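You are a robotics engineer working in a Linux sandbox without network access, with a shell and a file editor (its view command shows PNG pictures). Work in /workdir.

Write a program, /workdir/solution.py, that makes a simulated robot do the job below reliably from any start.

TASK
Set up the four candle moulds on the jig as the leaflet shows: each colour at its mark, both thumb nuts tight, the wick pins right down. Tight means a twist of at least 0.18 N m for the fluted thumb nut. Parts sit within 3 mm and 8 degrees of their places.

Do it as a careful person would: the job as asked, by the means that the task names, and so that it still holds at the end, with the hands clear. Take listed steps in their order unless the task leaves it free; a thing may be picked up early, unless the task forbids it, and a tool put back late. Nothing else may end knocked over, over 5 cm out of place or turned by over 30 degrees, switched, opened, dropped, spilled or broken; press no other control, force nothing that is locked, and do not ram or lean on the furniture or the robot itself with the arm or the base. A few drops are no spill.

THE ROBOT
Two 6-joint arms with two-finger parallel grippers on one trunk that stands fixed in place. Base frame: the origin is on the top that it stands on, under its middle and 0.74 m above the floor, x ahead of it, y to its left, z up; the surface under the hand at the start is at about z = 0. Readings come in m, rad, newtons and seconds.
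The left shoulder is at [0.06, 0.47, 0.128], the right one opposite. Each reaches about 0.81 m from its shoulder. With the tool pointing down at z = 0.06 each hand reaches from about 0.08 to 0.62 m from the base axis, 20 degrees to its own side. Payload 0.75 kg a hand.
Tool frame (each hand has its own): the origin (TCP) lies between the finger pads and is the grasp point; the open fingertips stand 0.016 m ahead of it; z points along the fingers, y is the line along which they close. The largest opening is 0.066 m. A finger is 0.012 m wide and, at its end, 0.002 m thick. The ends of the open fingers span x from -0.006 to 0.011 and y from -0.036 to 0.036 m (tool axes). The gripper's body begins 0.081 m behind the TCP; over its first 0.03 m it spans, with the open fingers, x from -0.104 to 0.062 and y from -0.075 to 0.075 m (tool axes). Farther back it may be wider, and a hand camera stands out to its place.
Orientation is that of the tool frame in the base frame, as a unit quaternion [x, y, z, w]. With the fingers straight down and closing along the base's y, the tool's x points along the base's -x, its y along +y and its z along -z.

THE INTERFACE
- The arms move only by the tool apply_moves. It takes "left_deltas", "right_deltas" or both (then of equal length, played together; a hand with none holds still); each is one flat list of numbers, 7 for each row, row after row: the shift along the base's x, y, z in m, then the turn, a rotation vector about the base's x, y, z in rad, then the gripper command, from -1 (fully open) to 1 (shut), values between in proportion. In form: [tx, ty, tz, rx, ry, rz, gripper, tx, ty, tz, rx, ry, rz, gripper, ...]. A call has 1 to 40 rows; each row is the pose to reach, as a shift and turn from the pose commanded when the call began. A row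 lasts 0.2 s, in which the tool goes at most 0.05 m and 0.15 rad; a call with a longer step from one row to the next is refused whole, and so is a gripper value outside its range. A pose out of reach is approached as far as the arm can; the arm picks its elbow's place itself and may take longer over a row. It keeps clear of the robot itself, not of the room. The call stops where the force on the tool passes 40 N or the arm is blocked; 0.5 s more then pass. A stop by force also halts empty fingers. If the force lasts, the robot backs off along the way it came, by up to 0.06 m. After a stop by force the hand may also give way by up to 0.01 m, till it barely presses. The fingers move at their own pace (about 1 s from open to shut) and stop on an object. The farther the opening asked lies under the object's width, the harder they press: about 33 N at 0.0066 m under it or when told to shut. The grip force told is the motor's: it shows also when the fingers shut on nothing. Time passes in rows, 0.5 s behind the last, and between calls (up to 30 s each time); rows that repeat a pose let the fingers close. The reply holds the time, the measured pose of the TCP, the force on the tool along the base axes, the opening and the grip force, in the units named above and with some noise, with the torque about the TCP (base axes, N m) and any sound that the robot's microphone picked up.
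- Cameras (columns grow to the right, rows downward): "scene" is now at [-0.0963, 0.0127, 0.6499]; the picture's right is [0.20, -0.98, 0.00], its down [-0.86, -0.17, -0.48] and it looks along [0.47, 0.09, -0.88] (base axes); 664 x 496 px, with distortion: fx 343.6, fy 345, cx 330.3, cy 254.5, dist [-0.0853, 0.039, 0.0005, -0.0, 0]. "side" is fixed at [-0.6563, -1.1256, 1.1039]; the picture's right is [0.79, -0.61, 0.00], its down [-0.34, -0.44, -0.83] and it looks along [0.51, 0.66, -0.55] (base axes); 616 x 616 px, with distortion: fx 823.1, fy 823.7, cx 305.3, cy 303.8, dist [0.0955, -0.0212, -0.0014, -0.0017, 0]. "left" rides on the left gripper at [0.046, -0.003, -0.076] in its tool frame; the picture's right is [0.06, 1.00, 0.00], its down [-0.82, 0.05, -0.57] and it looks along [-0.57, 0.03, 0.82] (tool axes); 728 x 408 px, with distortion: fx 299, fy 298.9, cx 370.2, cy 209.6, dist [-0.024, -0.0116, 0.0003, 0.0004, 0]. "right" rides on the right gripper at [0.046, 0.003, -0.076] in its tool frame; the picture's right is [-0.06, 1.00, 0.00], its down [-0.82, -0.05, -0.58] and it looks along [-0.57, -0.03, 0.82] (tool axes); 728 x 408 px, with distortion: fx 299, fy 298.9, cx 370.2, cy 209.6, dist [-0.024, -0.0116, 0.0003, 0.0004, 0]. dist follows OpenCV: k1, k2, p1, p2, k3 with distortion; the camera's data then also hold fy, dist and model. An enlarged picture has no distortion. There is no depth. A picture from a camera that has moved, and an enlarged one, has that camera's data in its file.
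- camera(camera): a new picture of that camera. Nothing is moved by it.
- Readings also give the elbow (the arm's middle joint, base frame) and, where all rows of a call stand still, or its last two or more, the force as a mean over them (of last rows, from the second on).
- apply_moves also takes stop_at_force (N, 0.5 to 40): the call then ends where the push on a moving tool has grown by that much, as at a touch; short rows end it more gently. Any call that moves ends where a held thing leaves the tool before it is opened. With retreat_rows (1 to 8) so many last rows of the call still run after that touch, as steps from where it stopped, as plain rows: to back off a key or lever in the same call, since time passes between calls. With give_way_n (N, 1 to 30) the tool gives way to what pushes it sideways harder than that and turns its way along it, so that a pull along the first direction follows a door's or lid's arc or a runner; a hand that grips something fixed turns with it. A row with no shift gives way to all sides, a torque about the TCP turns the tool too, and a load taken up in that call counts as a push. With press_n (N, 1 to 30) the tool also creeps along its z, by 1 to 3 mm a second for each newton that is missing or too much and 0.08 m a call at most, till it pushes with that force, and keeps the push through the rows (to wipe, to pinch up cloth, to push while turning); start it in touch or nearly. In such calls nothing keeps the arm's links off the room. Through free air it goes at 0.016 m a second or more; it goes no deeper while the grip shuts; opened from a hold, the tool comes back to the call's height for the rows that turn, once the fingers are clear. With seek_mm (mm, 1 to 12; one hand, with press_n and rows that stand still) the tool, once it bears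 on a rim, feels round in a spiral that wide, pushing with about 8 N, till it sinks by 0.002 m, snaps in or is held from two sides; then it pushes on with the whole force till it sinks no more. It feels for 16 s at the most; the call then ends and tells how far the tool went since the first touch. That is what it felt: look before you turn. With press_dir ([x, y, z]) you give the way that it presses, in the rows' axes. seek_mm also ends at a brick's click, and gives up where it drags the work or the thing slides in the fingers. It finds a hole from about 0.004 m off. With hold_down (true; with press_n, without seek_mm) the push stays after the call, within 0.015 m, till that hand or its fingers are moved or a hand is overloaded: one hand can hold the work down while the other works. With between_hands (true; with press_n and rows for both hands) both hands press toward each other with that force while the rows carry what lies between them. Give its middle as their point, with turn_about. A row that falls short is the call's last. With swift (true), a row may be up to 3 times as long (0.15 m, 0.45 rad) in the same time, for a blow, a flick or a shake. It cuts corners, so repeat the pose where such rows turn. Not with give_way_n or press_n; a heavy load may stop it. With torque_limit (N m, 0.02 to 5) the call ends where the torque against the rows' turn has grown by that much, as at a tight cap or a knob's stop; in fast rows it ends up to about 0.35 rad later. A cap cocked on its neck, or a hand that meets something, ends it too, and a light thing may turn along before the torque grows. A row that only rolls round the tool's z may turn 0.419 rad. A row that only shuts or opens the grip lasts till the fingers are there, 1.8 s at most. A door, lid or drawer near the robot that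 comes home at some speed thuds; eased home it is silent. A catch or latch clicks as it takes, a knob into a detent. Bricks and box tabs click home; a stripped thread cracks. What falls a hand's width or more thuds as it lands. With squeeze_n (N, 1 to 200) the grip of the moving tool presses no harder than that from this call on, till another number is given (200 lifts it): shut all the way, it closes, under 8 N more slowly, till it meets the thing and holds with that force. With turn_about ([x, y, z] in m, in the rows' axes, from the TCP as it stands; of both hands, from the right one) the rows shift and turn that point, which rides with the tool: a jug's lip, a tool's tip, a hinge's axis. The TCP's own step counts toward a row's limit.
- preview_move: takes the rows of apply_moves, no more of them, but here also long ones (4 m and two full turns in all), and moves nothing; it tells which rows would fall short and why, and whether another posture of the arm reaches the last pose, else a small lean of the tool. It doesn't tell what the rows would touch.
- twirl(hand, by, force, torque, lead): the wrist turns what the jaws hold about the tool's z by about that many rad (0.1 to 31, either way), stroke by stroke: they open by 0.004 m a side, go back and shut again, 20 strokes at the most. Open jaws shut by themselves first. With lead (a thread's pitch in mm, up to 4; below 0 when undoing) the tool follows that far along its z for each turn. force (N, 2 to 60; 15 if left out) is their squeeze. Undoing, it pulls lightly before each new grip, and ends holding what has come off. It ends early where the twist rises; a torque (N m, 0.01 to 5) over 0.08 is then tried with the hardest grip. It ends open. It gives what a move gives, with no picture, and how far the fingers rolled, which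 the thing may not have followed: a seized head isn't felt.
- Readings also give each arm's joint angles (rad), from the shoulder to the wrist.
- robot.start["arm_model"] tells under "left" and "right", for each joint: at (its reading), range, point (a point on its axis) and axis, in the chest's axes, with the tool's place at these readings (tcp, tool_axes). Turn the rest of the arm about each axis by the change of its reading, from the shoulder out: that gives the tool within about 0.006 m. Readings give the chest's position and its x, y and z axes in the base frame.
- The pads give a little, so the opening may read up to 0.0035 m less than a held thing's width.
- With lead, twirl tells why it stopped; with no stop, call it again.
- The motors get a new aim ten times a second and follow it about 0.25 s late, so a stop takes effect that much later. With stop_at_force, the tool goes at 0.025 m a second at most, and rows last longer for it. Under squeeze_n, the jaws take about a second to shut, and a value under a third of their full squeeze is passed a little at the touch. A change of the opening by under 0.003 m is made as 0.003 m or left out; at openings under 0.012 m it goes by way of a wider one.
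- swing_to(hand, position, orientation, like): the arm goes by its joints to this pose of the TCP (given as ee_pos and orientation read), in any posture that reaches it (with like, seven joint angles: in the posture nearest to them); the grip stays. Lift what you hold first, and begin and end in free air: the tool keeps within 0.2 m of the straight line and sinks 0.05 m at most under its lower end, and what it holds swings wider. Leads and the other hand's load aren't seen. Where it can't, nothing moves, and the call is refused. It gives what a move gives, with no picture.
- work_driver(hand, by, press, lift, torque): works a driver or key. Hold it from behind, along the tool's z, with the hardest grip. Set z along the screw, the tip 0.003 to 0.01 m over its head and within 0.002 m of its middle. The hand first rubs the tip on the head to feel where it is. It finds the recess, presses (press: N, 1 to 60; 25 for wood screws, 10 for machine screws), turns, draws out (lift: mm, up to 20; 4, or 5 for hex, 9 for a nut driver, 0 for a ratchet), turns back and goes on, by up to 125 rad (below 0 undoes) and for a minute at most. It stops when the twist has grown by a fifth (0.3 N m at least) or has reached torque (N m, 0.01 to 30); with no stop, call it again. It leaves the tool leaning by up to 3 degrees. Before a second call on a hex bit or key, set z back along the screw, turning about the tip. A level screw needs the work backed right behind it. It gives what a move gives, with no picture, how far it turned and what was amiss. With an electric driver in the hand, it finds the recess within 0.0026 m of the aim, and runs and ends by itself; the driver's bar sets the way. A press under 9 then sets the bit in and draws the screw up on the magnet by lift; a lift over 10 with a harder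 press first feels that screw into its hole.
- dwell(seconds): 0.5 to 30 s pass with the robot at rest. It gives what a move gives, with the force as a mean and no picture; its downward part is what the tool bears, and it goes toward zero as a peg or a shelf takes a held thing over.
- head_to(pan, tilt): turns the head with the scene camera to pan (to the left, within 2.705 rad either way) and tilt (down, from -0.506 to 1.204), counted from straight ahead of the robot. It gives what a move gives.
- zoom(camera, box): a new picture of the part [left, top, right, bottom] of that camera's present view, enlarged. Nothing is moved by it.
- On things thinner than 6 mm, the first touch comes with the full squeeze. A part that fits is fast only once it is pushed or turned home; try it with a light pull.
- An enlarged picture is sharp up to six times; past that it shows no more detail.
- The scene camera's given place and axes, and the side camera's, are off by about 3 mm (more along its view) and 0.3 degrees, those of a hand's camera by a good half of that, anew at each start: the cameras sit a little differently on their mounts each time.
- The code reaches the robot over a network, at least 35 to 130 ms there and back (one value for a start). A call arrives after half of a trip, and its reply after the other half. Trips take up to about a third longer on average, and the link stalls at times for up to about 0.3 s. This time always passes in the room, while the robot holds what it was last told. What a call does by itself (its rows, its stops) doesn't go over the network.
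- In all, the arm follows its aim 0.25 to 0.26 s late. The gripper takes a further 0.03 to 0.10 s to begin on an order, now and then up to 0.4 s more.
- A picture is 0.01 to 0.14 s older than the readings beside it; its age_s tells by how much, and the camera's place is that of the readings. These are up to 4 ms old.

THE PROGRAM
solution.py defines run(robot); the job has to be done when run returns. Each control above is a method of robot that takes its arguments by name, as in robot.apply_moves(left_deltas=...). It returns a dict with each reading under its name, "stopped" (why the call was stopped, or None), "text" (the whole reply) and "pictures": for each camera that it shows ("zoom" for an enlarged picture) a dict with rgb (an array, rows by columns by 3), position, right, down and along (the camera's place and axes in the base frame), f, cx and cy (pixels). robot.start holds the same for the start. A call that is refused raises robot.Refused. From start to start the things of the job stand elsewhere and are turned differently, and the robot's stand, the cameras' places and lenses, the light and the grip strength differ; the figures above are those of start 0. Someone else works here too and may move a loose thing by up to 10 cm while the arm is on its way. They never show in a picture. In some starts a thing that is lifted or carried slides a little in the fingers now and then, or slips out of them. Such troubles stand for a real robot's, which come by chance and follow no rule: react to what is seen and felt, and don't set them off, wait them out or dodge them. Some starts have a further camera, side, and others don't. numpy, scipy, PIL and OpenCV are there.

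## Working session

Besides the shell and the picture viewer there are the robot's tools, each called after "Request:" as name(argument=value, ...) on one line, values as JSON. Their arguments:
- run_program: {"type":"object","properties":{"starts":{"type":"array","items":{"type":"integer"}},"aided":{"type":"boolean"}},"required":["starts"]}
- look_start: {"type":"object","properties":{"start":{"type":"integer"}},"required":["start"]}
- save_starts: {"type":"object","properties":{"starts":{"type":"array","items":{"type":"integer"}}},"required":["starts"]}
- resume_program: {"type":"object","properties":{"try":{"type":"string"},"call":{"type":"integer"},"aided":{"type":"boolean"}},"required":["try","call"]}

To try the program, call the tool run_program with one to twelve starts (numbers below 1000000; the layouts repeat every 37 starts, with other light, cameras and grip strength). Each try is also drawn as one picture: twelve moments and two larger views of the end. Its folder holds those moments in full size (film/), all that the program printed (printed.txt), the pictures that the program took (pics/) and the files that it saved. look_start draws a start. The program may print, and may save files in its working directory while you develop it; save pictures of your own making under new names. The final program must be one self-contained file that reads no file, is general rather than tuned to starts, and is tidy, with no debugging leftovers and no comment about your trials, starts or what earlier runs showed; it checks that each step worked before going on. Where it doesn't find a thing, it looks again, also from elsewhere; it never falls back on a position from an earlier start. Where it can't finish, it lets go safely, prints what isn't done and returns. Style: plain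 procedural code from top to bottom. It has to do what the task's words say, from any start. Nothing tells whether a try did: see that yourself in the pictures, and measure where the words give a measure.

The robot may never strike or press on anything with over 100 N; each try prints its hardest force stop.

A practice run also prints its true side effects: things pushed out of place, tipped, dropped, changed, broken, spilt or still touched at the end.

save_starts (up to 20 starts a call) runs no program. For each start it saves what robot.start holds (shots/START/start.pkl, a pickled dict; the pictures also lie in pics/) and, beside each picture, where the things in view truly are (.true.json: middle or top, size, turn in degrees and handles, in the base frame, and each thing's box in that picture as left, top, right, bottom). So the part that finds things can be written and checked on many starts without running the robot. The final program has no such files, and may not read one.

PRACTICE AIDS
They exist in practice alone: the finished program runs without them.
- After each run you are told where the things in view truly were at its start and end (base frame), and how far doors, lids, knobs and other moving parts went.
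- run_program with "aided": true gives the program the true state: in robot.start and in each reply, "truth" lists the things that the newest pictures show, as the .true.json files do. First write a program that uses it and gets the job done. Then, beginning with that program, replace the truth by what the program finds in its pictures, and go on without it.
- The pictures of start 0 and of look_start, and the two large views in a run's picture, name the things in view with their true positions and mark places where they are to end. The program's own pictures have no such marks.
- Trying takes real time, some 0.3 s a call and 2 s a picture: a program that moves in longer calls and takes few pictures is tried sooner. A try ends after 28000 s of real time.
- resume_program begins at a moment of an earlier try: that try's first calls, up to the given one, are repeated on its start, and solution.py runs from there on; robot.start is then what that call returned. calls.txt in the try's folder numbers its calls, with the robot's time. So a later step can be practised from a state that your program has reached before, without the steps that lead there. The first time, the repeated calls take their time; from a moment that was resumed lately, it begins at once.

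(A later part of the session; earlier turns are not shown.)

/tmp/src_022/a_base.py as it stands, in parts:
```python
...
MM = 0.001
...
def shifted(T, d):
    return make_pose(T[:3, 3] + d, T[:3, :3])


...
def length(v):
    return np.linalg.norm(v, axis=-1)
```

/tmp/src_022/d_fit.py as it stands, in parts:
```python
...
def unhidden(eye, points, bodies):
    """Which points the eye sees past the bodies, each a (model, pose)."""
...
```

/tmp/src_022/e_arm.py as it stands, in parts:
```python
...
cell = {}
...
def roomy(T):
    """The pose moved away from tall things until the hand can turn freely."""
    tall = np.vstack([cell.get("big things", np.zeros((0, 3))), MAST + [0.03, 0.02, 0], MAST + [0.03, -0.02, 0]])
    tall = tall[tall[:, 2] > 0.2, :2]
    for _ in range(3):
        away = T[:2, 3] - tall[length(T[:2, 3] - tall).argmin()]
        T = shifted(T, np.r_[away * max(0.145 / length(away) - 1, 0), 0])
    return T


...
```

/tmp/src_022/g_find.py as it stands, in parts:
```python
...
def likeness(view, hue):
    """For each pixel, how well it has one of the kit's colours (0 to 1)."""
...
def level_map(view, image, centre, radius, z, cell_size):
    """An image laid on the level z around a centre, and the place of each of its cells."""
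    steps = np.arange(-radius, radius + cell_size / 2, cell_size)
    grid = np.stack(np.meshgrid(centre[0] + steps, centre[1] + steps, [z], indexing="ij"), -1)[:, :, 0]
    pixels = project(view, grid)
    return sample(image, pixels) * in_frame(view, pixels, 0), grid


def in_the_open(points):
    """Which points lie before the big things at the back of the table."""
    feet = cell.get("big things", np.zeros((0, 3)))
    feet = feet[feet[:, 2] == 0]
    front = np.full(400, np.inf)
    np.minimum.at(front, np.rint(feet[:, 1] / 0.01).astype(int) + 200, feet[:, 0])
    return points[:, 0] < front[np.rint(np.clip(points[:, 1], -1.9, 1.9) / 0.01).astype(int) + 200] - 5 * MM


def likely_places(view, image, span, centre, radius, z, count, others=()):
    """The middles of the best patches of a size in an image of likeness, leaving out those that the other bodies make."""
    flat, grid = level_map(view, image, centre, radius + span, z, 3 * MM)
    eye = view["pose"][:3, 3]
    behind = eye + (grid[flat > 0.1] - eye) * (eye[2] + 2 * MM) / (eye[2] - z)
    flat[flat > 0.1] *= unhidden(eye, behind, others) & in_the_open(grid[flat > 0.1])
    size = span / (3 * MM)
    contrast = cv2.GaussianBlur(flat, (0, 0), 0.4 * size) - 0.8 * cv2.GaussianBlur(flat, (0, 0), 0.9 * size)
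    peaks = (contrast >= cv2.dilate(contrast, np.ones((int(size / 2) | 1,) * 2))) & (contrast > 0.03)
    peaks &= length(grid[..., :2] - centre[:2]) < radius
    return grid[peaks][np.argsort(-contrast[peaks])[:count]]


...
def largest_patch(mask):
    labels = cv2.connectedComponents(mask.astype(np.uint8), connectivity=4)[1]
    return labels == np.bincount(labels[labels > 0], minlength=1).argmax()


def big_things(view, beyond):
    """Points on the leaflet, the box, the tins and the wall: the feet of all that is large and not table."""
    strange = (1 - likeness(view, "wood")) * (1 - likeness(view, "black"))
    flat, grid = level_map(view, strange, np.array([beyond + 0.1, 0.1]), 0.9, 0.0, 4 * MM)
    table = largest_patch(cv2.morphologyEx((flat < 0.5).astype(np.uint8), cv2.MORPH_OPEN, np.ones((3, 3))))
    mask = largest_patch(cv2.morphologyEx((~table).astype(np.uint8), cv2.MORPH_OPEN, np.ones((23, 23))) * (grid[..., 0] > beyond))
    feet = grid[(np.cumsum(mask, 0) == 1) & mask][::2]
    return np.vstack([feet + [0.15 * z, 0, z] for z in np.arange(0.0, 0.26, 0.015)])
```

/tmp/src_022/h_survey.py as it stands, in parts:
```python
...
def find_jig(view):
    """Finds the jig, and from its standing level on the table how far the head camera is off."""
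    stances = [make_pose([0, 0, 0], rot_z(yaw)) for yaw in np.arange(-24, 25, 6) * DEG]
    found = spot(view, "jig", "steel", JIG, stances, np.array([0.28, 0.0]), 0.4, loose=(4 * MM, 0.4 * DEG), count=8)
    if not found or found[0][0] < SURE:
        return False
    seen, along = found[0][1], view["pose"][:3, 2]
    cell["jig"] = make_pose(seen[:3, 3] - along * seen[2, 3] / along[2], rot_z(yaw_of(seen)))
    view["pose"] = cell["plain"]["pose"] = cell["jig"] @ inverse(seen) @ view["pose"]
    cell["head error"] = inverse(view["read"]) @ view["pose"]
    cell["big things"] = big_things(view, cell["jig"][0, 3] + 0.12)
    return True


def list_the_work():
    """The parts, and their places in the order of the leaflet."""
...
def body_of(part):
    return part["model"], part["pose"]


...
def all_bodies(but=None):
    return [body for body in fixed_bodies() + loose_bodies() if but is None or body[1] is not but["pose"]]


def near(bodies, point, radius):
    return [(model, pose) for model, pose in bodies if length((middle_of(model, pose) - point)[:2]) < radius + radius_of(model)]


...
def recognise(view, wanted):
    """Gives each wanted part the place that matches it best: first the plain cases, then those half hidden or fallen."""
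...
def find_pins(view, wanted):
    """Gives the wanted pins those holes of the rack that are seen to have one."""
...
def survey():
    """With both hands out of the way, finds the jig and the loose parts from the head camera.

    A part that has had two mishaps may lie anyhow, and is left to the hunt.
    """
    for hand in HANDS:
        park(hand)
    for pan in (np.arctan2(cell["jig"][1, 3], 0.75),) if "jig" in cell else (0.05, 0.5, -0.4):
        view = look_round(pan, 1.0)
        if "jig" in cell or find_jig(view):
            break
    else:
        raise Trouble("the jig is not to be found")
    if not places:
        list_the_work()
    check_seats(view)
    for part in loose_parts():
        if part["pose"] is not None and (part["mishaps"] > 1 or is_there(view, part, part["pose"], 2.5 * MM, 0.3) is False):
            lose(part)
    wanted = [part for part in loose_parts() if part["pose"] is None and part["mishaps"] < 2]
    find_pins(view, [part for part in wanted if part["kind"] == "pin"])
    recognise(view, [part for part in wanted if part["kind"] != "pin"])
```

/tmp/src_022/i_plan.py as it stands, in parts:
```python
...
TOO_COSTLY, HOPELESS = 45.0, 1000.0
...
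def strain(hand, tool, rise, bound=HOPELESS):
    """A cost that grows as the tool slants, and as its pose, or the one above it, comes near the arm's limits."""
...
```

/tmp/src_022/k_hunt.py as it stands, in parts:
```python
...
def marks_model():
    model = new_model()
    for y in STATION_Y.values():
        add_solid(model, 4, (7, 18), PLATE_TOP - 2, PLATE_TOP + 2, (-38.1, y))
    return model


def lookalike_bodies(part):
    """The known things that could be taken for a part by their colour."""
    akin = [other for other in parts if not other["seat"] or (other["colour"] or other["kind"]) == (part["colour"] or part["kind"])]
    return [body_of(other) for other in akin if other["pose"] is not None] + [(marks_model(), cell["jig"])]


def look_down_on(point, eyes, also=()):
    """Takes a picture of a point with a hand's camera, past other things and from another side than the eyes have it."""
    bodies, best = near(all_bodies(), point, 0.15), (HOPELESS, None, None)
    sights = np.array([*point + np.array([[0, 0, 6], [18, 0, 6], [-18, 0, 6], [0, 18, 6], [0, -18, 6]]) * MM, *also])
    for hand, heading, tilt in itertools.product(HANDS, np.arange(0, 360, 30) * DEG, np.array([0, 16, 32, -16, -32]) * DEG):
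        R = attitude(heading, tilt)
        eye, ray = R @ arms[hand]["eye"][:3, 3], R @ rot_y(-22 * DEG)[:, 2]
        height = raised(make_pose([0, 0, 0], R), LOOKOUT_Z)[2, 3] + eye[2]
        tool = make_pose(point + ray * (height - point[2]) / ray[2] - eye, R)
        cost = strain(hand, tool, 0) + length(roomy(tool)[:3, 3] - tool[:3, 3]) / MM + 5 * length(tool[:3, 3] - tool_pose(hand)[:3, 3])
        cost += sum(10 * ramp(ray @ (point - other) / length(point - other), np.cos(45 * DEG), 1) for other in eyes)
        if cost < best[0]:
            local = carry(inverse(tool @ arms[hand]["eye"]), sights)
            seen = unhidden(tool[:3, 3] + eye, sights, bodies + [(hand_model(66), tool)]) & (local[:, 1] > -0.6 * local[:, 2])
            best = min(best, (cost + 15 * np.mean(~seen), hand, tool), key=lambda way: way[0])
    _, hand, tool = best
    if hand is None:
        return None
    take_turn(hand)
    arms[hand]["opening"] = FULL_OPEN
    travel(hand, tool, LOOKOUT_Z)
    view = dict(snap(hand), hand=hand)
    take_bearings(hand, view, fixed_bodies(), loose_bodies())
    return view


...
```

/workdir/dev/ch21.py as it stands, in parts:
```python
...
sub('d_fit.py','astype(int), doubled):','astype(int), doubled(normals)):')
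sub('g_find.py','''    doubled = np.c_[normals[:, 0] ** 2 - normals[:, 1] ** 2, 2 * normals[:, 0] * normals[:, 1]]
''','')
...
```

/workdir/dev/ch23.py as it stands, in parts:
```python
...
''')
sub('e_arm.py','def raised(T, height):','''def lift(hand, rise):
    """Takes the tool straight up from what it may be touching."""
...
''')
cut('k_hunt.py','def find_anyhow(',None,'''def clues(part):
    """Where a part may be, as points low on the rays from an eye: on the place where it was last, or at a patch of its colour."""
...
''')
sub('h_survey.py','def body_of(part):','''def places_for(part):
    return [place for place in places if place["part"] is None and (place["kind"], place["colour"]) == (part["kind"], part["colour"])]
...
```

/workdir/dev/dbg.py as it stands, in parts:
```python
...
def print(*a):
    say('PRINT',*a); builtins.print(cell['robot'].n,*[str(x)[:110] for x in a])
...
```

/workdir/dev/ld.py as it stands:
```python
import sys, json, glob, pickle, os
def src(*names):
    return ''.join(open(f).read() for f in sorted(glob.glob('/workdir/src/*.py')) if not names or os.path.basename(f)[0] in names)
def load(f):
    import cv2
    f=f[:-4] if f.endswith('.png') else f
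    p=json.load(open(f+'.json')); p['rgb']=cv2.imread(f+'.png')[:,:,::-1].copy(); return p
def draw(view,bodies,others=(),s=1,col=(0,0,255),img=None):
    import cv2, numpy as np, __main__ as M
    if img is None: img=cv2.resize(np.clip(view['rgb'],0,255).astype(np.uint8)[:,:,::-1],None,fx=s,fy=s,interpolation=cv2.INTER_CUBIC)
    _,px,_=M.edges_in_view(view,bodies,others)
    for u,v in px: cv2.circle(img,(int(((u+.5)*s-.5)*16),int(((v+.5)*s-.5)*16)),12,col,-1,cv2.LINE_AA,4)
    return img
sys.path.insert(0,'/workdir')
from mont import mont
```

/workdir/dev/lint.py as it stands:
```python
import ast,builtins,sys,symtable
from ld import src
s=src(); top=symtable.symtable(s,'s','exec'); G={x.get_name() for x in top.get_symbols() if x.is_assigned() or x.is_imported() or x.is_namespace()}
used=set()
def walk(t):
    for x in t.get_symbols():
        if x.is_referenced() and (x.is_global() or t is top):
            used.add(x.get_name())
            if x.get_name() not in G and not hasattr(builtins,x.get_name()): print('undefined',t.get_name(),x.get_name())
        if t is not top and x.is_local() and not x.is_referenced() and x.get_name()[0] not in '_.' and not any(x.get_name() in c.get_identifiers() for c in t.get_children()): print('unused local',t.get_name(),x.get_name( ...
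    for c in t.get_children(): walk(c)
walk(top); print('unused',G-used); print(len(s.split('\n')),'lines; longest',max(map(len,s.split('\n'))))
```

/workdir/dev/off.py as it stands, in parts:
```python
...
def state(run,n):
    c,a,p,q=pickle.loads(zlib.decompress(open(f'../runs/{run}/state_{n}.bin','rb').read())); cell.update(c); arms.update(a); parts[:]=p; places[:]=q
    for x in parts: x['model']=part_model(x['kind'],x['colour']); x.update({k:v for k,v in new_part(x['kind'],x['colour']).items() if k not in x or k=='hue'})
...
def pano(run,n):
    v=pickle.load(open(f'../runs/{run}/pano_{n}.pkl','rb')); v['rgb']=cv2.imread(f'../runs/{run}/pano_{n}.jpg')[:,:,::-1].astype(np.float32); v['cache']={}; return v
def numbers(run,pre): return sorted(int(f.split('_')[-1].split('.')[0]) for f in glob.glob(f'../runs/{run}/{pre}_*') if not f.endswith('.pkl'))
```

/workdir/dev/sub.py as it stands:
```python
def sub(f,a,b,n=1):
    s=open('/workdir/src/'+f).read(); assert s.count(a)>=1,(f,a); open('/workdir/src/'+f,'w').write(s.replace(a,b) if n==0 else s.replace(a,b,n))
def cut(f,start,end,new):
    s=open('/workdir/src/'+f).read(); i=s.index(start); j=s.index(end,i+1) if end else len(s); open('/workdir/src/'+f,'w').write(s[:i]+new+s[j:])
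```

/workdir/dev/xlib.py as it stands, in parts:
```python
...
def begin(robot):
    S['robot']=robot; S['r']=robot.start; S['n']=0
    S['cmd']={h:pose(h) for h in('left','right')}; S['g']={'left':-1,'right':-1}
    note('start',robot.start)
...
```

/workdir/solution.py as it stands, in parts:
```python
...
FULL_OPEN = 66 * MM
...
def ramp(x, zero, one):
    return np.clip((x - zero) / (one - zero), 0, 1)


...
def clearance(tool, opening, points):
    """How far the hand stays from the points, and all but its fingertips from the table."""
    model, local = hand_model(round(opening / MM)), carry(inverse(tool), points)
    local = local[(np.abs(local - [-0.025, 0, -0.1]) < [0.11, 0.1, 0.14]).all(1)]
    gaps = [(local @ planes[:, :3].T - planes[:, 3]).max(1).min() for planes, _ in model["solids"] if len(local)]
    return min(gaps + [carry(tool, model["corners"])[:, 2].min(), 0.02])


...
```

```bash
cd /workdir/dev; cat n6.py n5.py off.py; ls ../runs | tail -30; cat ../src/c_parts.py
```

```text
from off import *
import sys
out=[]
for run in sys.argv[1:]:
    n=numbers(run,'pano')[0]; state(run,n); v=pano(run,n)
    B=cell['big things']; B=B[B[:,2]==0]
    im=v['rgb'].astype(np.uint8).copy()
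    for p in project(v,B): cv2.circle(im,(int(p[0]),int(p[1])),4,(255,0,0),-1)
    out.append(cv2.resize(im[100:900],None,fx=0.5,fy=0.5,interpolation=cv2.INTER_AREA))
cv2.imwrite('../pics/a.png',np.vstack(out)[:,:,::-1])
from off import *
run='022_start55'
state(run,544); v=pano(run,544)
nut=[p for p in parts if p['kind']=='nut' and p['pose'] is None][0]
for p in parts:
    if p['kind']=='nut' and p['pose'] is not None: print(p['pose'][:3,3])
m=colour_map(v,'brass')
print('wood',np.exp(v['wood'])-12)
P=likely_places(v,m,SPAN['nut'],cell['jig'][:3,3],TABLE_REACH,8*MM,12,all_bodies()); print(P*1000)
print([(round(s,2),p[:3,3]*1000) for s,p in sightings(v,nut,all_bodies(),False)])
c=project(v,np.array([0.33,0,0])).astype(int)
a=v['rgb'][c[1]-230:c[1]+230,c[0]-420:c[0]+420]; b=np.repeat(m[c[1]-230:c[1]+230,c[0]-420:c[0]+420,None]*255,3,2)
cv2.imwrite('../pics/a.png',np.vstack([a,b])[:,:,::-1])
# offline helpers: load a saved state of a run and its pictures
from ld import *
exec(src())
import zlib
np.set_printoptions(precision=2, suppress=True, linewidth=200)
U=np.r_[[1000]*3,[57.3]*3]
@functools.cache
def log(run): return {d['n']:d for d in pickle.load(open(f'../runs/{run}/log.pkl','rb'))}
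@functools.cache
def files(run):
    N=[n for n,d in log(run).items() if d['call'] in('camera','zoom')]
    F=sorted(glob.glob(f'../runs/{run}/pics/*.png'),key=lambda f:int(os.path.basename(f).split('_')[0]))[-len(N):]
    return dict(zip(N,F))
def state(run,n):
    c,a,p,q=pickle.loads(zlib.decompress(open(f'../runs/{run}/state_{n}.bin','rb').read())); cell.update(c); arms.update(a); parts[:]=p; places[:]=q
    for x in parts: x['model']=part_model(x['kind'],x['colour']); x.update({k:v for k,v in new_part(x['kind'],x['colour']).items() if k not in x or k=='hue'})
def at(run,n):
    L=log(run); k=max(k for k in L if k<=n and 'left_ee_pos' in L[k]); take_readings(L[k])
def view_at(run,n,hand):
    at(run,n); v=make_view(load(files(run)[n])); v['pose']=tool_pose(hand)@arms[hand]['eye']; return v
def pano(run,n):
    v=pickle.load(open(f'../runs/{run}/pano_{n}.pkl','rb')); v['rgb']=cv2.imread(f'../runs/{run}/pano_{n}.jpg')[:,:,::-1].astype(np.float32); v['cache']={}; return v
def numbers(run,pre): return sorted(int(f.split('_')[-1].split('.')[0]) for f in glob.glob(f'../runs/{run}/{pre}_*') if not f.endswith('.pkl'))
020_start17
020_start18
020_start19
020_start3
020_start6
020_start9
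021_start0
021_start1
021_start11
021_start13
021_start14
021_start15
021_start16
021_start2
021_start4
021_start5
021_start7
021_start8
022_start37
022_start38
022_start39
022_start40
022_start43
022_start46
022_start47
022_start49
022_start50
022_start54
022_start55
022_start56
# ---------------------------------------------------------------- the kit (mm)

COLOURS = ("pink", "teal", "yellow", "purple")
SIDES = dict(zip(COLOURS, (0, 4, 6, 8)))
BORE = dict(zip(COLOURS, (18.95, 16.0, 18.0, 18.5)))
STATION_Y = dict(zip(COLOURS, (128, 38, -38, -128)))
STUD_Y = (83, -83)
PLATE_TOP, SPIGOT_TOP, STUD_TOP = 16, 34, 130
SEAT_Z = {"seal": 16, "tube": 24, "cap": 87, "bar": 101, "nut": 111, "pin": 22}
HEIGHT = {"seal": 8, "tube": 70, "cap": 23, "bar": 10, "nut": 16, "pin": 108}
REVERSIBLE = ("seal", "tube", "bar")
RACK_TOP, RACK_PITCH, PIN_FOOT = 40, 40, 4.5


def jig_model():
    model = new_model()
    add_solid(model, 4, (43.5, 168.5), 0, PLATE_TOP)
    add_rim(model, 4, (44.4, 169.4), PLATE_TOP - 0.4)
    for colour in COLOURS:
        sides, half, at = SIDES[colour], BORE[colour] - 0.5, (0, STATION_Y[colour])
        spigot = new_model()
        add_prism(spigot, sides, half, PLATE_TOP, SPIGOT_TOP - 2)
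        add_solid(spigot, sides, half - 2, PLATE_TOP, SPIGOT_TOP, bore=6.4)
        add_rim(spigot, sides, half - 2, SPIGOT_TOP)
        add_rim(spigot, sides, 6.4, SPIGOT_TOP)
        add_model(model, spigot, make_pose([0, at[1] * MM, 0], rot_z(90 * DEG)))
        add_rim(model, 4, (4, 15), PLATE_TOP + 0.2, (-38.1, at[1]))
    for y in STUD_Y:
        add_solid(model, 0, 3.8, PLATE_TOP, STUD_TOP - 1, (0, y))
        add_flanks(model, 0, 3.8, PLATE_TOP, STUD_TOP - 1.5, (0, y))
        add_rim(model, 0, 3.6, STUD_TOP - 0.6, (0, y))
        add_rim(model, 0, 3.8, PLATE_TOP, (0, y))
    return model


def part_model(kind, colour=None):
    """A part with its origin in the middle of its foot."""
    model, sides, bore = new_model(), SIDES.get(colour), BORE.get(colour)
    if kind == "seal":
        add_prism(model, sides, bore + 7.9, 0.4, 7.6, bore=bore + 0.15)
    elif kind == "tube":
        add_prism(model, sides, bore + 3.3, 0.4, 69.6, bore=bore - 0.15)
    elif kind == "cap":
        add_solid(model, sides, bore + 4.9, 6.6, 13.6, bore=bore - 4.6)
        add_flanks(model, sides, bore + 4.9, 6.6, 13.6)
        for half, z in ((bore + 4.9, 6.6), (bore + 4.9, 13.6), (bore - 4.6, 13.6)):
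            add_rim(model, sides, half, z)
        add_solid(model, sides, bore - 0.6, 0.4, 6.6, bore=bore - 4.6)
        for half in (bore - 0.8, bore - 4.6):
            add_rim(model, sides, half, 0.3)
        add_solid(model, 0, 6.2, 0, 22.4)
        add_flanks(model, 0, 6.25, 13.6, 22)
        add_rim(model, 0, 6.25, 22.5)
        add_rim(model, 0, 3.8, 22.9)
    elif kind == "bar":
        add_prism(model, 4, (57.9, 10), 0.4, 9.9)
        for x, radius in ((-45, 6.85), (0, 4.4), (45, 6.85)):
            for z in (0.4, 9.9):
                add_rim(model, 0, radius, z, (x, 0))
    elif kind == "nut":
        add_prism(model, 12, 14.4, 5.8, 15.3)
        add_rim(model, 0, 4.2, 15.6)
        add_prism(model, 0, 8.8, 0.3, 5.8)
        add_rim(model, 0, 4.2, 0.2)
    else:
        model["black"] = True
        add_prism(model, 0, 8.8, 91, 106)
        add_rim(model, 0, 6.95, 108.2)
        add_solid(model, 0, 1.95, 2.5, 91)
        add_flanks(model, 0, 1.95, 2.5, 91)
        add_solid(model, 0, 1.2, 0.2, 2.5)
        add_rim(model, 0, 1.2, 0.2)
    return model
```

```bash
cd /workdir/dev; python3 n6.py 022_start55 022_start37 022_start46 && echo ok
```

```text
ok
```

View /workdir/pics/a.png

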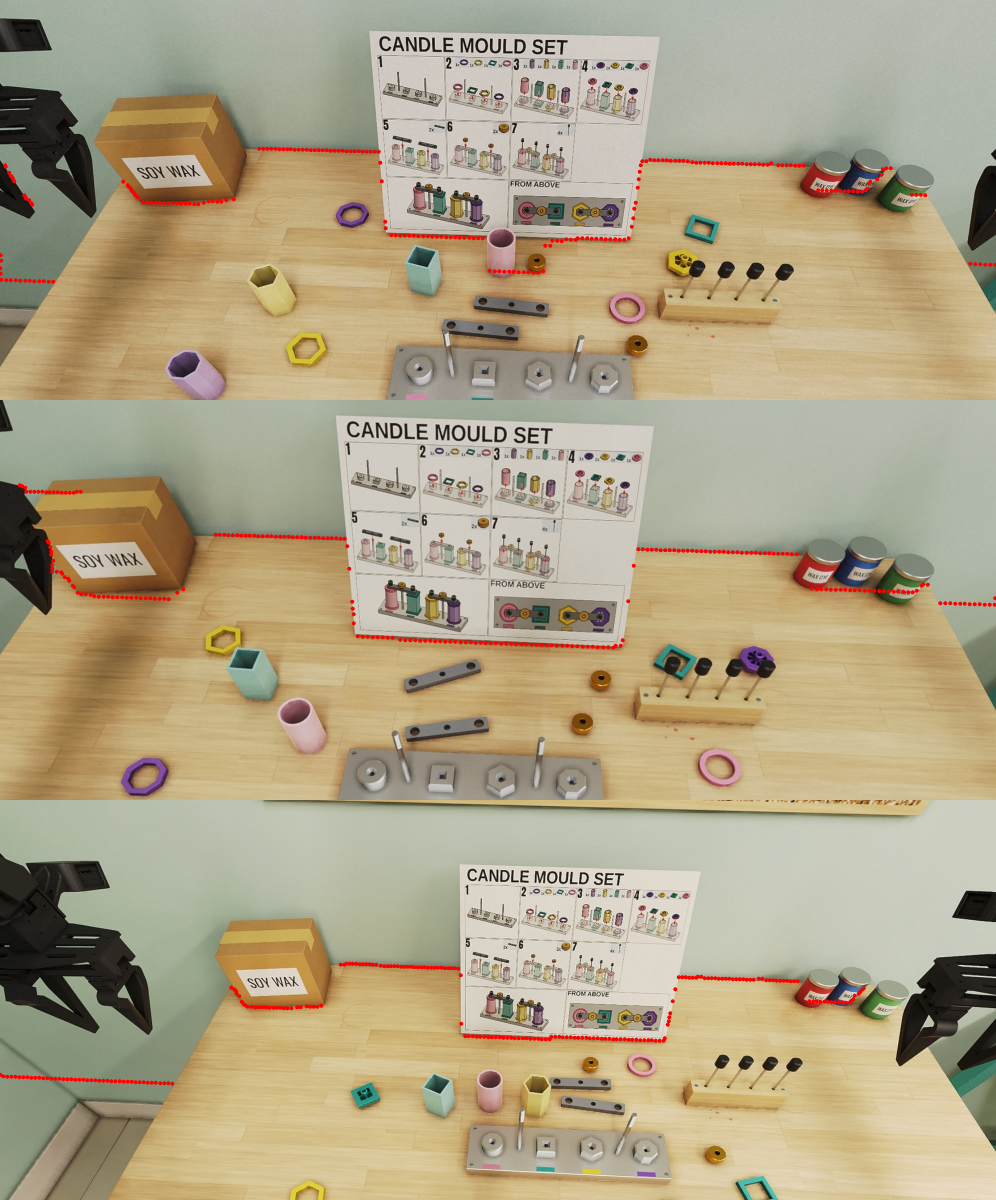

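```bash
cd /workdir/dev; cat > n8.py <<'EOF'
from off import *
import sys
def big2(view, beyond, ky):
    strange = (1 - likeness(view, "wood")) * (1 - likeness(view, "black"))
    flat, grid = level_map(view, strange, np.array([beyond + 0.1, 0.1]), 0.9, 0.0, 4 * MM)
    table = largest_patch(cv2.morphologyEx((flat < 0.5).astype(np.uint8), cv2.MORPH_OPEN, np.ones((3, 3))))
    mask = largest_patch(cv2.morphologyEx((~table).astype(np.uint8), cv2.MORPH_OPEN, np.ones((23, ky))) * (grid[..., 0] > beyond))
    return grid[(np.cumsum(mask, 0) == 1) & mask][::2]
tiles=[]
for run in sys.argv[1:]:
    N=numbers(run,'pano'); state(run,N[0])
    if 'jig' not in cell: state(run,numbers(run,'state')[1])
    im=np.full((170,450,3),255,np.uint8)
    px=lambda p:(int(225-p[1]*250),int(170-(p[0]-0.2)*250))
    B=cell['big things']; B=B[B[:,2]==0]
    for p in B: cv2.circle(im,px(p),2,(0,0,255),-1)
    for k,n in enumerate(N[:7:2]):
        v=pano(run,n)
        for p in big2(v,cell['jig'][0,3]+0.12,37): cv2.circle(im,px(p),0,[(0,0,0),(255,0,0),(0,160,0),(200,0,200)][k],-1)
    cv2.circle(im,px(cell['jig'][:3,3]),3,(0,0,0),1)
    cv2.putText(im,run,(2,165),0,0.4,(0,0,0)); im[-1]=0; im[:,-1]=0
    tiles.append(im)
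while len(tiles)%3: tiles.append(tiles[0]*0)
cv2.imwrite('../pics/a.png',np.vstack([np.hstack(tiles[i:i+3]) for i in range(0,len(tiles),3)]))
EOF
time python3 n8.py $(ls ../runs | grep -E '^(021|022)') && echo ok
```

```text
ok
real	0m17.486s
user	0m14.664s
sys	0m2.882s
```

View /workdir/pics/a.png

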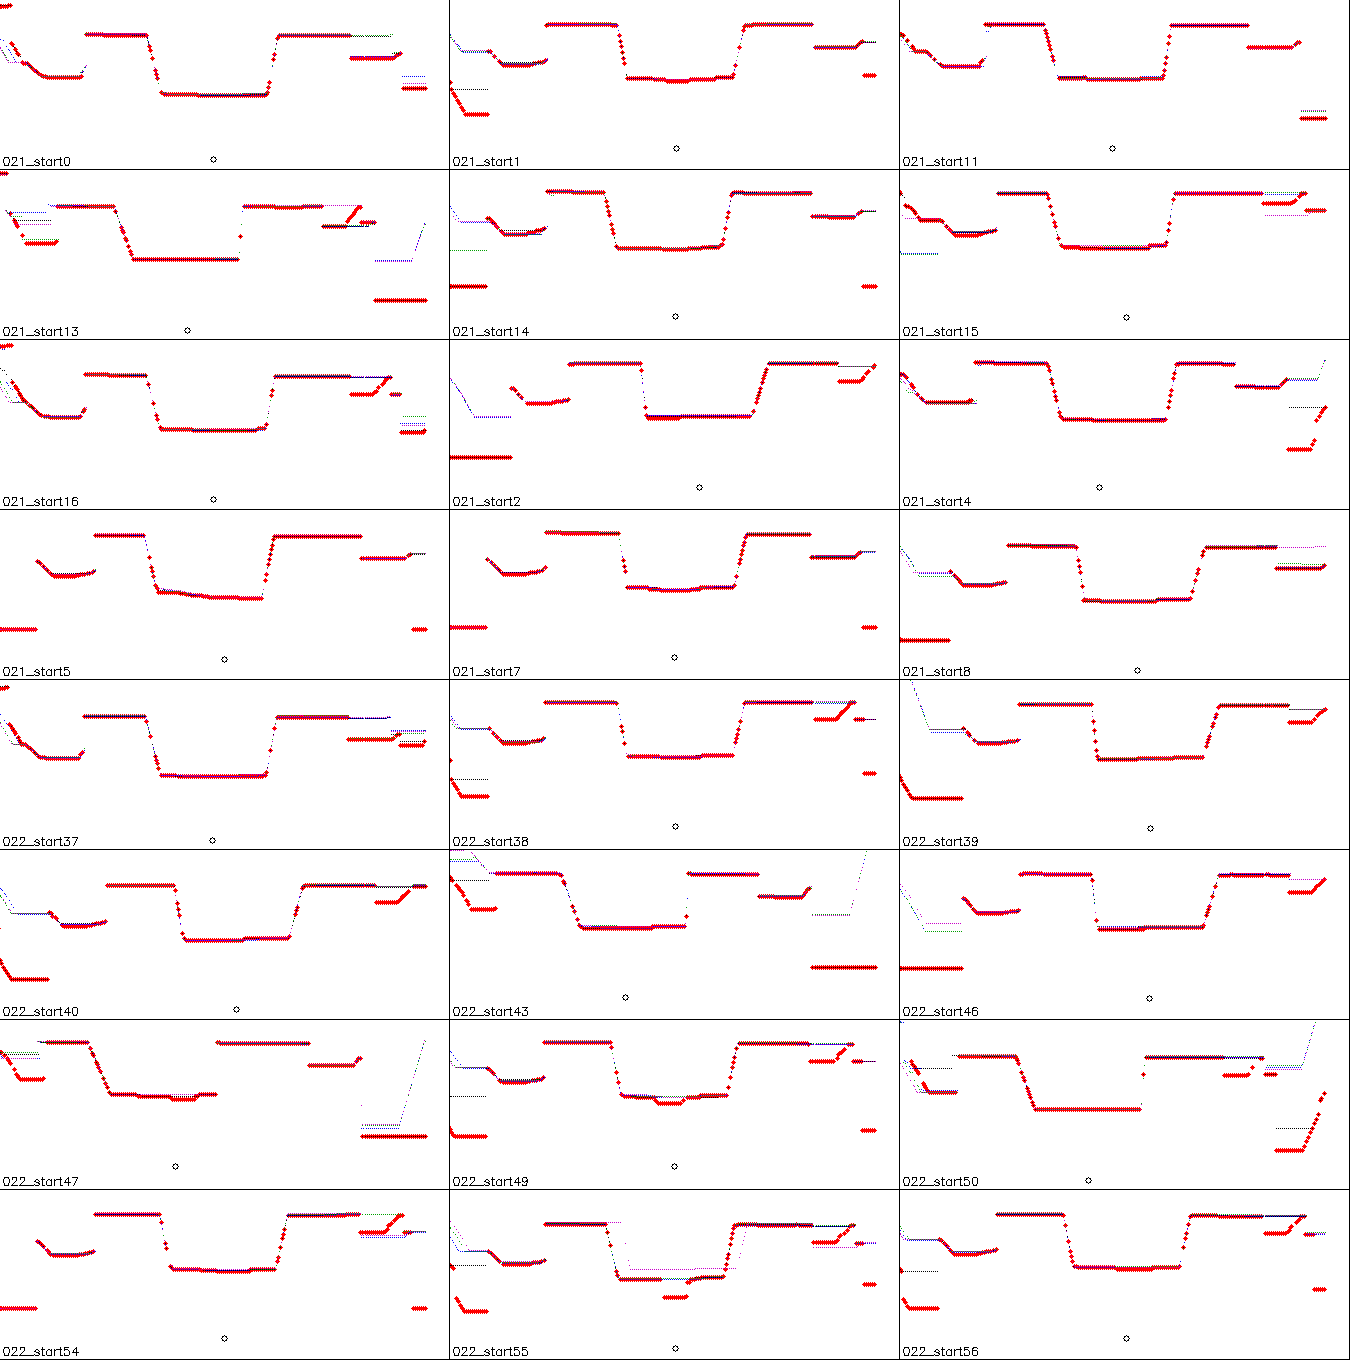

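```bash
cd /workdir/dev; cat sub.py; cat > ch24.py <<'EOF'
from sub import *
cut('g_find.py','def in_the_open(points):','def likely_places(','''def front_at(y):
    """How far ahead the big things at the back of the table begin."""
    feet = cell.get("big things", np.zeros((0, 3)))
    feet = feet[feet[:, 2] == 0]
    front = np.full(400, np.inf)
    np.minimum.at(front, np.rint(feet[:, 1] / 0.01).astype(int) + 200, feet[:, 0])
    return front[np.rint(np.clip(y, -1.9, 1.9) / 0.01).astype(int) + 200]


''')
sub('g_find.py','unhidden(eye, behind, others) & in_the_open(grid[flat > 0.1])','unhidden(eye, behind, others) & (grid[..., 0] < front_at(grid[..., 1]) - 5 * MM)[flat > 0.1]')
sub('g_find.py','np.ones((23, 23))','np.ones((23, 37))')
sub('h_survey.py','''    cell["big things"] = big_things(view, cell["jig"][0, 3] + 0.12)
''','')
sub('h_survey.py','''    if not places:
        list_the_work()
''','''    cell["big things"] = big_things(view, cell["jig"][0, 3] + 0.12)
    if not places:
        list_the_work()
''')
sub('e_arm.py','''    tall = tall[tall[:, 2] > 0.2, :2]
''','''    tall, T = tall[tall[:, 2] > 0.2, :2], shifted(T, [min(front_at(T[1, 3]) - T[0, 3], 0), 0, 0])
''')
sub('k_hunt.py','''bodies, best = near(all_bodies(), point, 0.15), (HOPELESS, None, None)''','''bodies, best = near(all_bodies(), point, 0.15), (2 * TOO_COSTLY, None, None)''')
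sub('k_hunt.py','''cost = strain(hand, tool, 0) + length(roomy(tool)[:3, 3] - tool[:3, 3]) / MM + 5''','''cost = strain(hand, tool, 0) + 2 * length(roomy(tool)[:3, 3] - tool[:3, 3]) / MM + 5''')
cut('k_hunt.py','def lookalike_bodies(part):','def look_down_on(','''def lookalike_bodies(part):
    """The known things that could be taken for a part by their colour; every other hunt for a nut leaves out the yellow mould too."""
    tints = [part["colour"] or part["kind"]] + ["yellow"] * (part["kind"] == "nut" and part["hunts"] % 2)
    akin = [other for other in parts if not other["seat"] or (other["colour"] or other["kind"]) in tints]
    return [body_of(other) for other in akin if other["pose"] is not None] + [(marks_model(), cell["jig"])]


''')
EOF
python3 ch24.py; grep -n "in_the_open" ../src/* *.py | head; bash lg.sh 022_start55 600 660 220 | tail -40
```

```text
def sub(f,a,b,n=1):
    s=open('/workdir/src/'+f).read(); assert s.count(a)>=1,(f,a); open('/workdir/src/'+f,'w').write(s.replace(a,b) if n==0 else s.replace(a,b,n))
def cut(f,start,end,new):
    s=open('/workdir/src/'+f).read(); i=s.index(start); j=s.index(end,i+1) if end else len(s); open('/workdir/src/'+f,'w').write(s[:i]+new+s[j:])
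ch24.py:2:cut('g_find.py','def in_the_open(points):','def likely_places(','''def front_at(y):
ch24.py:12:sub('g_find.py','unhidden(eye, behind, others) & in_the_open(grid[flat > 0.1])','unhidden(eye, behind, others) & (grid[..., 0] < front_at(grid[..., 1]) - 5 * MM)[flat > 0.1]')
z11.py:3:p=onto_level(v,[(1240,592)],0.01)[0]; print(p, in_the_open(np.array([p,p+[0.01,0,0],p+[0.02,0,0],p-[0.01,0,0]])))
600 812 bear R 0.88 [-0.7 -0.4 1.6 -0.0 -0.0 -0.2]
600 812 look_down_on [293.71 -90.1 101. ] ('right', array([235.5, -123.0, 266.1]))
604 822 bear R 0.84 [1.0 0.5 0.7 -0.0 0.2 0.1]
604 822 look_down_on [293.71 -90.1 101. ] ('right', array([352.6, -56.4, 265.7]))
605 822 fit_anyhow nut 0.00 point [293.7 -90.1 101. ] [282.2 -101.4 107.1] lean 74.3 low 92.1
605 822 examine nut [244.39 -28.4 5. ] None
608 836 bear R 0.82 [-0.4 0.3 -0.7 -0.2 -0.1 -0.0]
608 836 look_down_on [433.65 -301.9 0. ] ('right', array([378.3, -394.5, 265.2]))
611 842 bear R 0.84 [-0.8 -0.7 -0.2 0.2 -0.2 -0.0]
611 842 look_down_on [257.84 -61.2 101. ] ('right', array([199.1, -95.3, 263.6]))
615 852 bear R 0.81 [0.8 0.3 1.0 -0.0 0.3 0. ]
615 852 look_down_on [257.84 -61.2 101. ] ('right', array([316.9, -27.2, 265.1]))
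616 852 fit_anyhow nut 0.05 point [257.8 -61.2 101. ] [249.0 -66.9 94.1 ] lean 80.3 low 79.1
616 852 examine nut [187.39 133.5 5. ] None
644 889 look_down_on raised Trouble('the L arm was stopped: stopped in row 10 (left hand): the force on the tool passed its limit at 40 N (the readings are from after the stop); the commanded pose is now the measured one
644 889 examine raised Trouble('the L arm was stopped: stopped in row 10 (left hand): the force on the tool passed its limit at 40 N (the readings are from after the stop); the commanded pose is now the measured one')
644 889 hunt raised Trouble('the L arm was stopped: stopped in row 10 (left hand): the force on the tool passed its limit at 40 N (the readings are from after the stop); the commanded pose is now the measured one')
644 889 TROUBLE Trouble('the L arm was stopped: stopped in row 10 (left hand): the force on the tool passed its limit at 40 N (the readings are from after the stop); the commanded pose is now the measured one')
646 890 regain_command L True [-0.1 -1.03 -0.0 0.0 -0. -0.4]
659 900 survey missing ['nut']
```

```bash
cd /workdir/dev; cat > n9.py <<'EOF'
from off import *
run='022_start55'
N=numbers(run,'pano'); print(N)
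state(run,N[0]); v=pano(run,N[0])
cell['big things']=big_things(v,cell['jig'][0,3]+0.12)
for p in parts: p['pose']=None
find_pins(v,[p for p in parts if p['kind']=='pin']); recognise(v,[p for p in parts if p['kind']!='pin'])
print('missing',[p['name'] for p in parts if p['pose'] is None], 'front', front_at(np.array([0,0.1,0.2,0.3,0.4])))
class Stop(Exception): pass
def take_turn(h): pass
def travel(h,t,z): raise Stop(h,t[:3,3]*1000,roomy(t)[:3,3]*1000, np.degrees(np.arccos(-t[2,2])))
for pt in ([0.52,0,0],[0.535,0.1,0],[0.56,0.13,0],[0.6,0.25,0],[0.7,0.13,0],[0.7,0.3,0],[0.65,-0.3,0],[0.72,-0.45,0],[0.05,0.1,0],[0.0,0.25,0],[0.02,-0.06,0]):
    try: print(pt, look_down_on(np.array(pt,float),[cell['plain']['pose'][:3,3]]))
    except Stop as e: print(pt,e)
EOF
python3 n9.py; python3 lint.py | head
```

```text
[18, 44, 234, 350, 463, 544, 659, 781, 889, 1160, 1285]
missing [] front [0.52 0.52 0.52 0.74 0.74]
unused local add_model moved
unused local pixel_rates normals
unused local pixel_rates here
unused local fit_edges others
unused local fit_edges moved
unused local send grip
unused local send start
unused local along_line hand
unused local along_line roll
unused local hand_model ysTraceback (most recent call last):
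  File "/workdir/dev/n9.py", line 13, in <module>
    try: print(pt, look_down_on(np.array(pt,float),[cell['plain']['pose'][:3,3]]))
                   ~~~~~~~~~~~~^^^^^^^^^^^^^^^^^^^^^^^^^^^^^^^^^^^^^^^^^^^^^^^^^^
  File "<string>", line 2162, in look_down_on
  File "<string>", line 1575, in take_turn
  File "<string>", line 1562, in learn_arm
  File "<string>", line 713, in travel
  File "<string>", line 624, in drive
  File "<string>", line 604, in send
KeyError: 'robot'
```

```bash
cd /workdir/dev; sed -i 's/^for pt in/import off; off.take_turn=take_turn; off.travel=travel\nfor pt in/' n9.py; python3 n9.py
```

```text
[18, 44, 234, 350, 463, 544, 659, 781, 889, 1160, 1285]
missing [] front [0.52 0.52 0.52 0.74 0.74]
[0.52, 0, 0] ('left', array([403.18, 206.01, 190.  ]), array([403.18, 206.01, 190.  ]), np.float64(32.0))
[0.535, 0.1, 0] ('left', array([418.18, 306.01, 190.  ]), array([418.18, 306.01, 190.  ]), np.float64(32.0))
[0.56, 0.13, 0] ('left', array([443.18, 336.01, 190.  ]), array([443.18, 336.01, 190.  ]), np.float64(32.0))
[0.6, 0.25, 0] ('left', array([483.18, 456.01, 190.  ]), array([483.18, 456.01, 190.  ]), np.float64(32.0))
[0.7, 0.13, 0] None
[0.7, 0.3, 0] ('left', array([495.83, 420.  , 190.  ]), array([495.83, 420.  , 190.  ]), np.float64(32.0))
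[0.65, -0.3, 0] ('right', array([ 588.2, -412.3,  190. ]), array([ 588.2, -412.3,  190. ]), np.float64(15.999999999999995))
[0.72, -0.45, 0] ('right', array([ 610.33, -516.36,  190.  ]), array([ 610.33, -516.36,  190.  ]), np.float64(15.999999999999995))
[0.05, 0.1, 0] ('left', array([ 51.84, 230.03, 190.  ]), array([ 51.84, 230.03, 190.  ]), np.float64(15.999999999999995))
[0.0, 0.25, 0] ('left', array([ 32.15, 302.  , 190.  ]), array([ 32.15, 302.  , 190.  ]), np.float64(0.0))
[0.02, -0.06, 0] ('right', array([  86.36, -169.67,  190.  ]), array([  86.36, -169.67,  190.  ]), np.float64(15.999999999999995))
```

```bash
cd /workdir/dev; cat > ch25.py <<'EOF'
from sub import *
sub('k_hunt.py','''            best = min(best, (cost + 15 * np.mean(~seen), hand, tool), key=lambda way: way[0])''','''            cost += 15 * np.mean(~seen) + 90 * ramp(clearance(tool, FULL_OPEN, cell["big things"]), 0.02, 0)
            best = min(best, (cost, hand, tool), key=lambda way: way[0])''')
EOF
python3 ch25.py; python3 n9.py; python3 build.py all rec.py dbg.py; rm -rf /tmp/src_023; cp -r ../src /tmp/src_023; python3 -c "import ast;ast.parse(open('../solution.py').read())"; df -h /workdir | tail -1; du -sh ../runs
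```

```text
[18, 44, 234, 350, 463, 544, 659, 781, 889, 1160, 1285]
missing [] front [0.52 0.52 0.52 0.74 0.74]
[0.52, 0, 0] ('left', array([403.18, 206.01, 190.  ]), array([403.18, 206.01, 190.  ]), np.float64(32.0))
[0.535, 0.1, 0] ('left', array([418.18, 306.01, 190.  ]), array([418.18, 306.01, 190.  ]), np.float64(32.0))
[0.56, 0.13, 0] ('left', array([443.18, 336.01, 190.  ]), array([443.18, 336.01, 190.  ]), np.float64(32.0))
[0.6, 0.25, 0] ('left', array([483.18, 456.01, 190.  ]), array([483.18, 456.01, 190.  ]), np.float64(32.0))
[0.7, 0.13, 0] None
[0.7, 0.3, 0] ('left', array([495.83, 420.  , 190.  ]), array([495.83, 420.  , 190.  ]), np.float64(32.0))
[0.65, -0.3, 0] ('right', array([ 588.2, -412.3,  190. ]), array([ 588.2, -412.3,  190. ]), np.float64(15.999999999999995))
[0.72, -0.45, 0] ('right', array([ 610.33, -516.36,  190.  ]), array([ 610.33, -516.36,  190.  ]), np.float64(15.999999999999995))
[0.05, 0.1, 0] ('left', array([ 51.84, 230.03, 190.  ]), array([ 51.84, 230.03, 190.  ]), np.float64(15.999999999999995))
[0.0, 0.25, 0] ('left', array([ 32.15, 302.  , 190.  ]), array([ 32.15, 302.  , 190.  ]), np.float64(0.0))
[0.02, -0.06, 0] ('right', array([  86.36, -169.67,  190.  ]), array([  86.36, -169.67,  190.  ]), np.float64(15.999999999999995))
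/dev/vda        252G   11G   71G  14% /
8.9G	../runs
```

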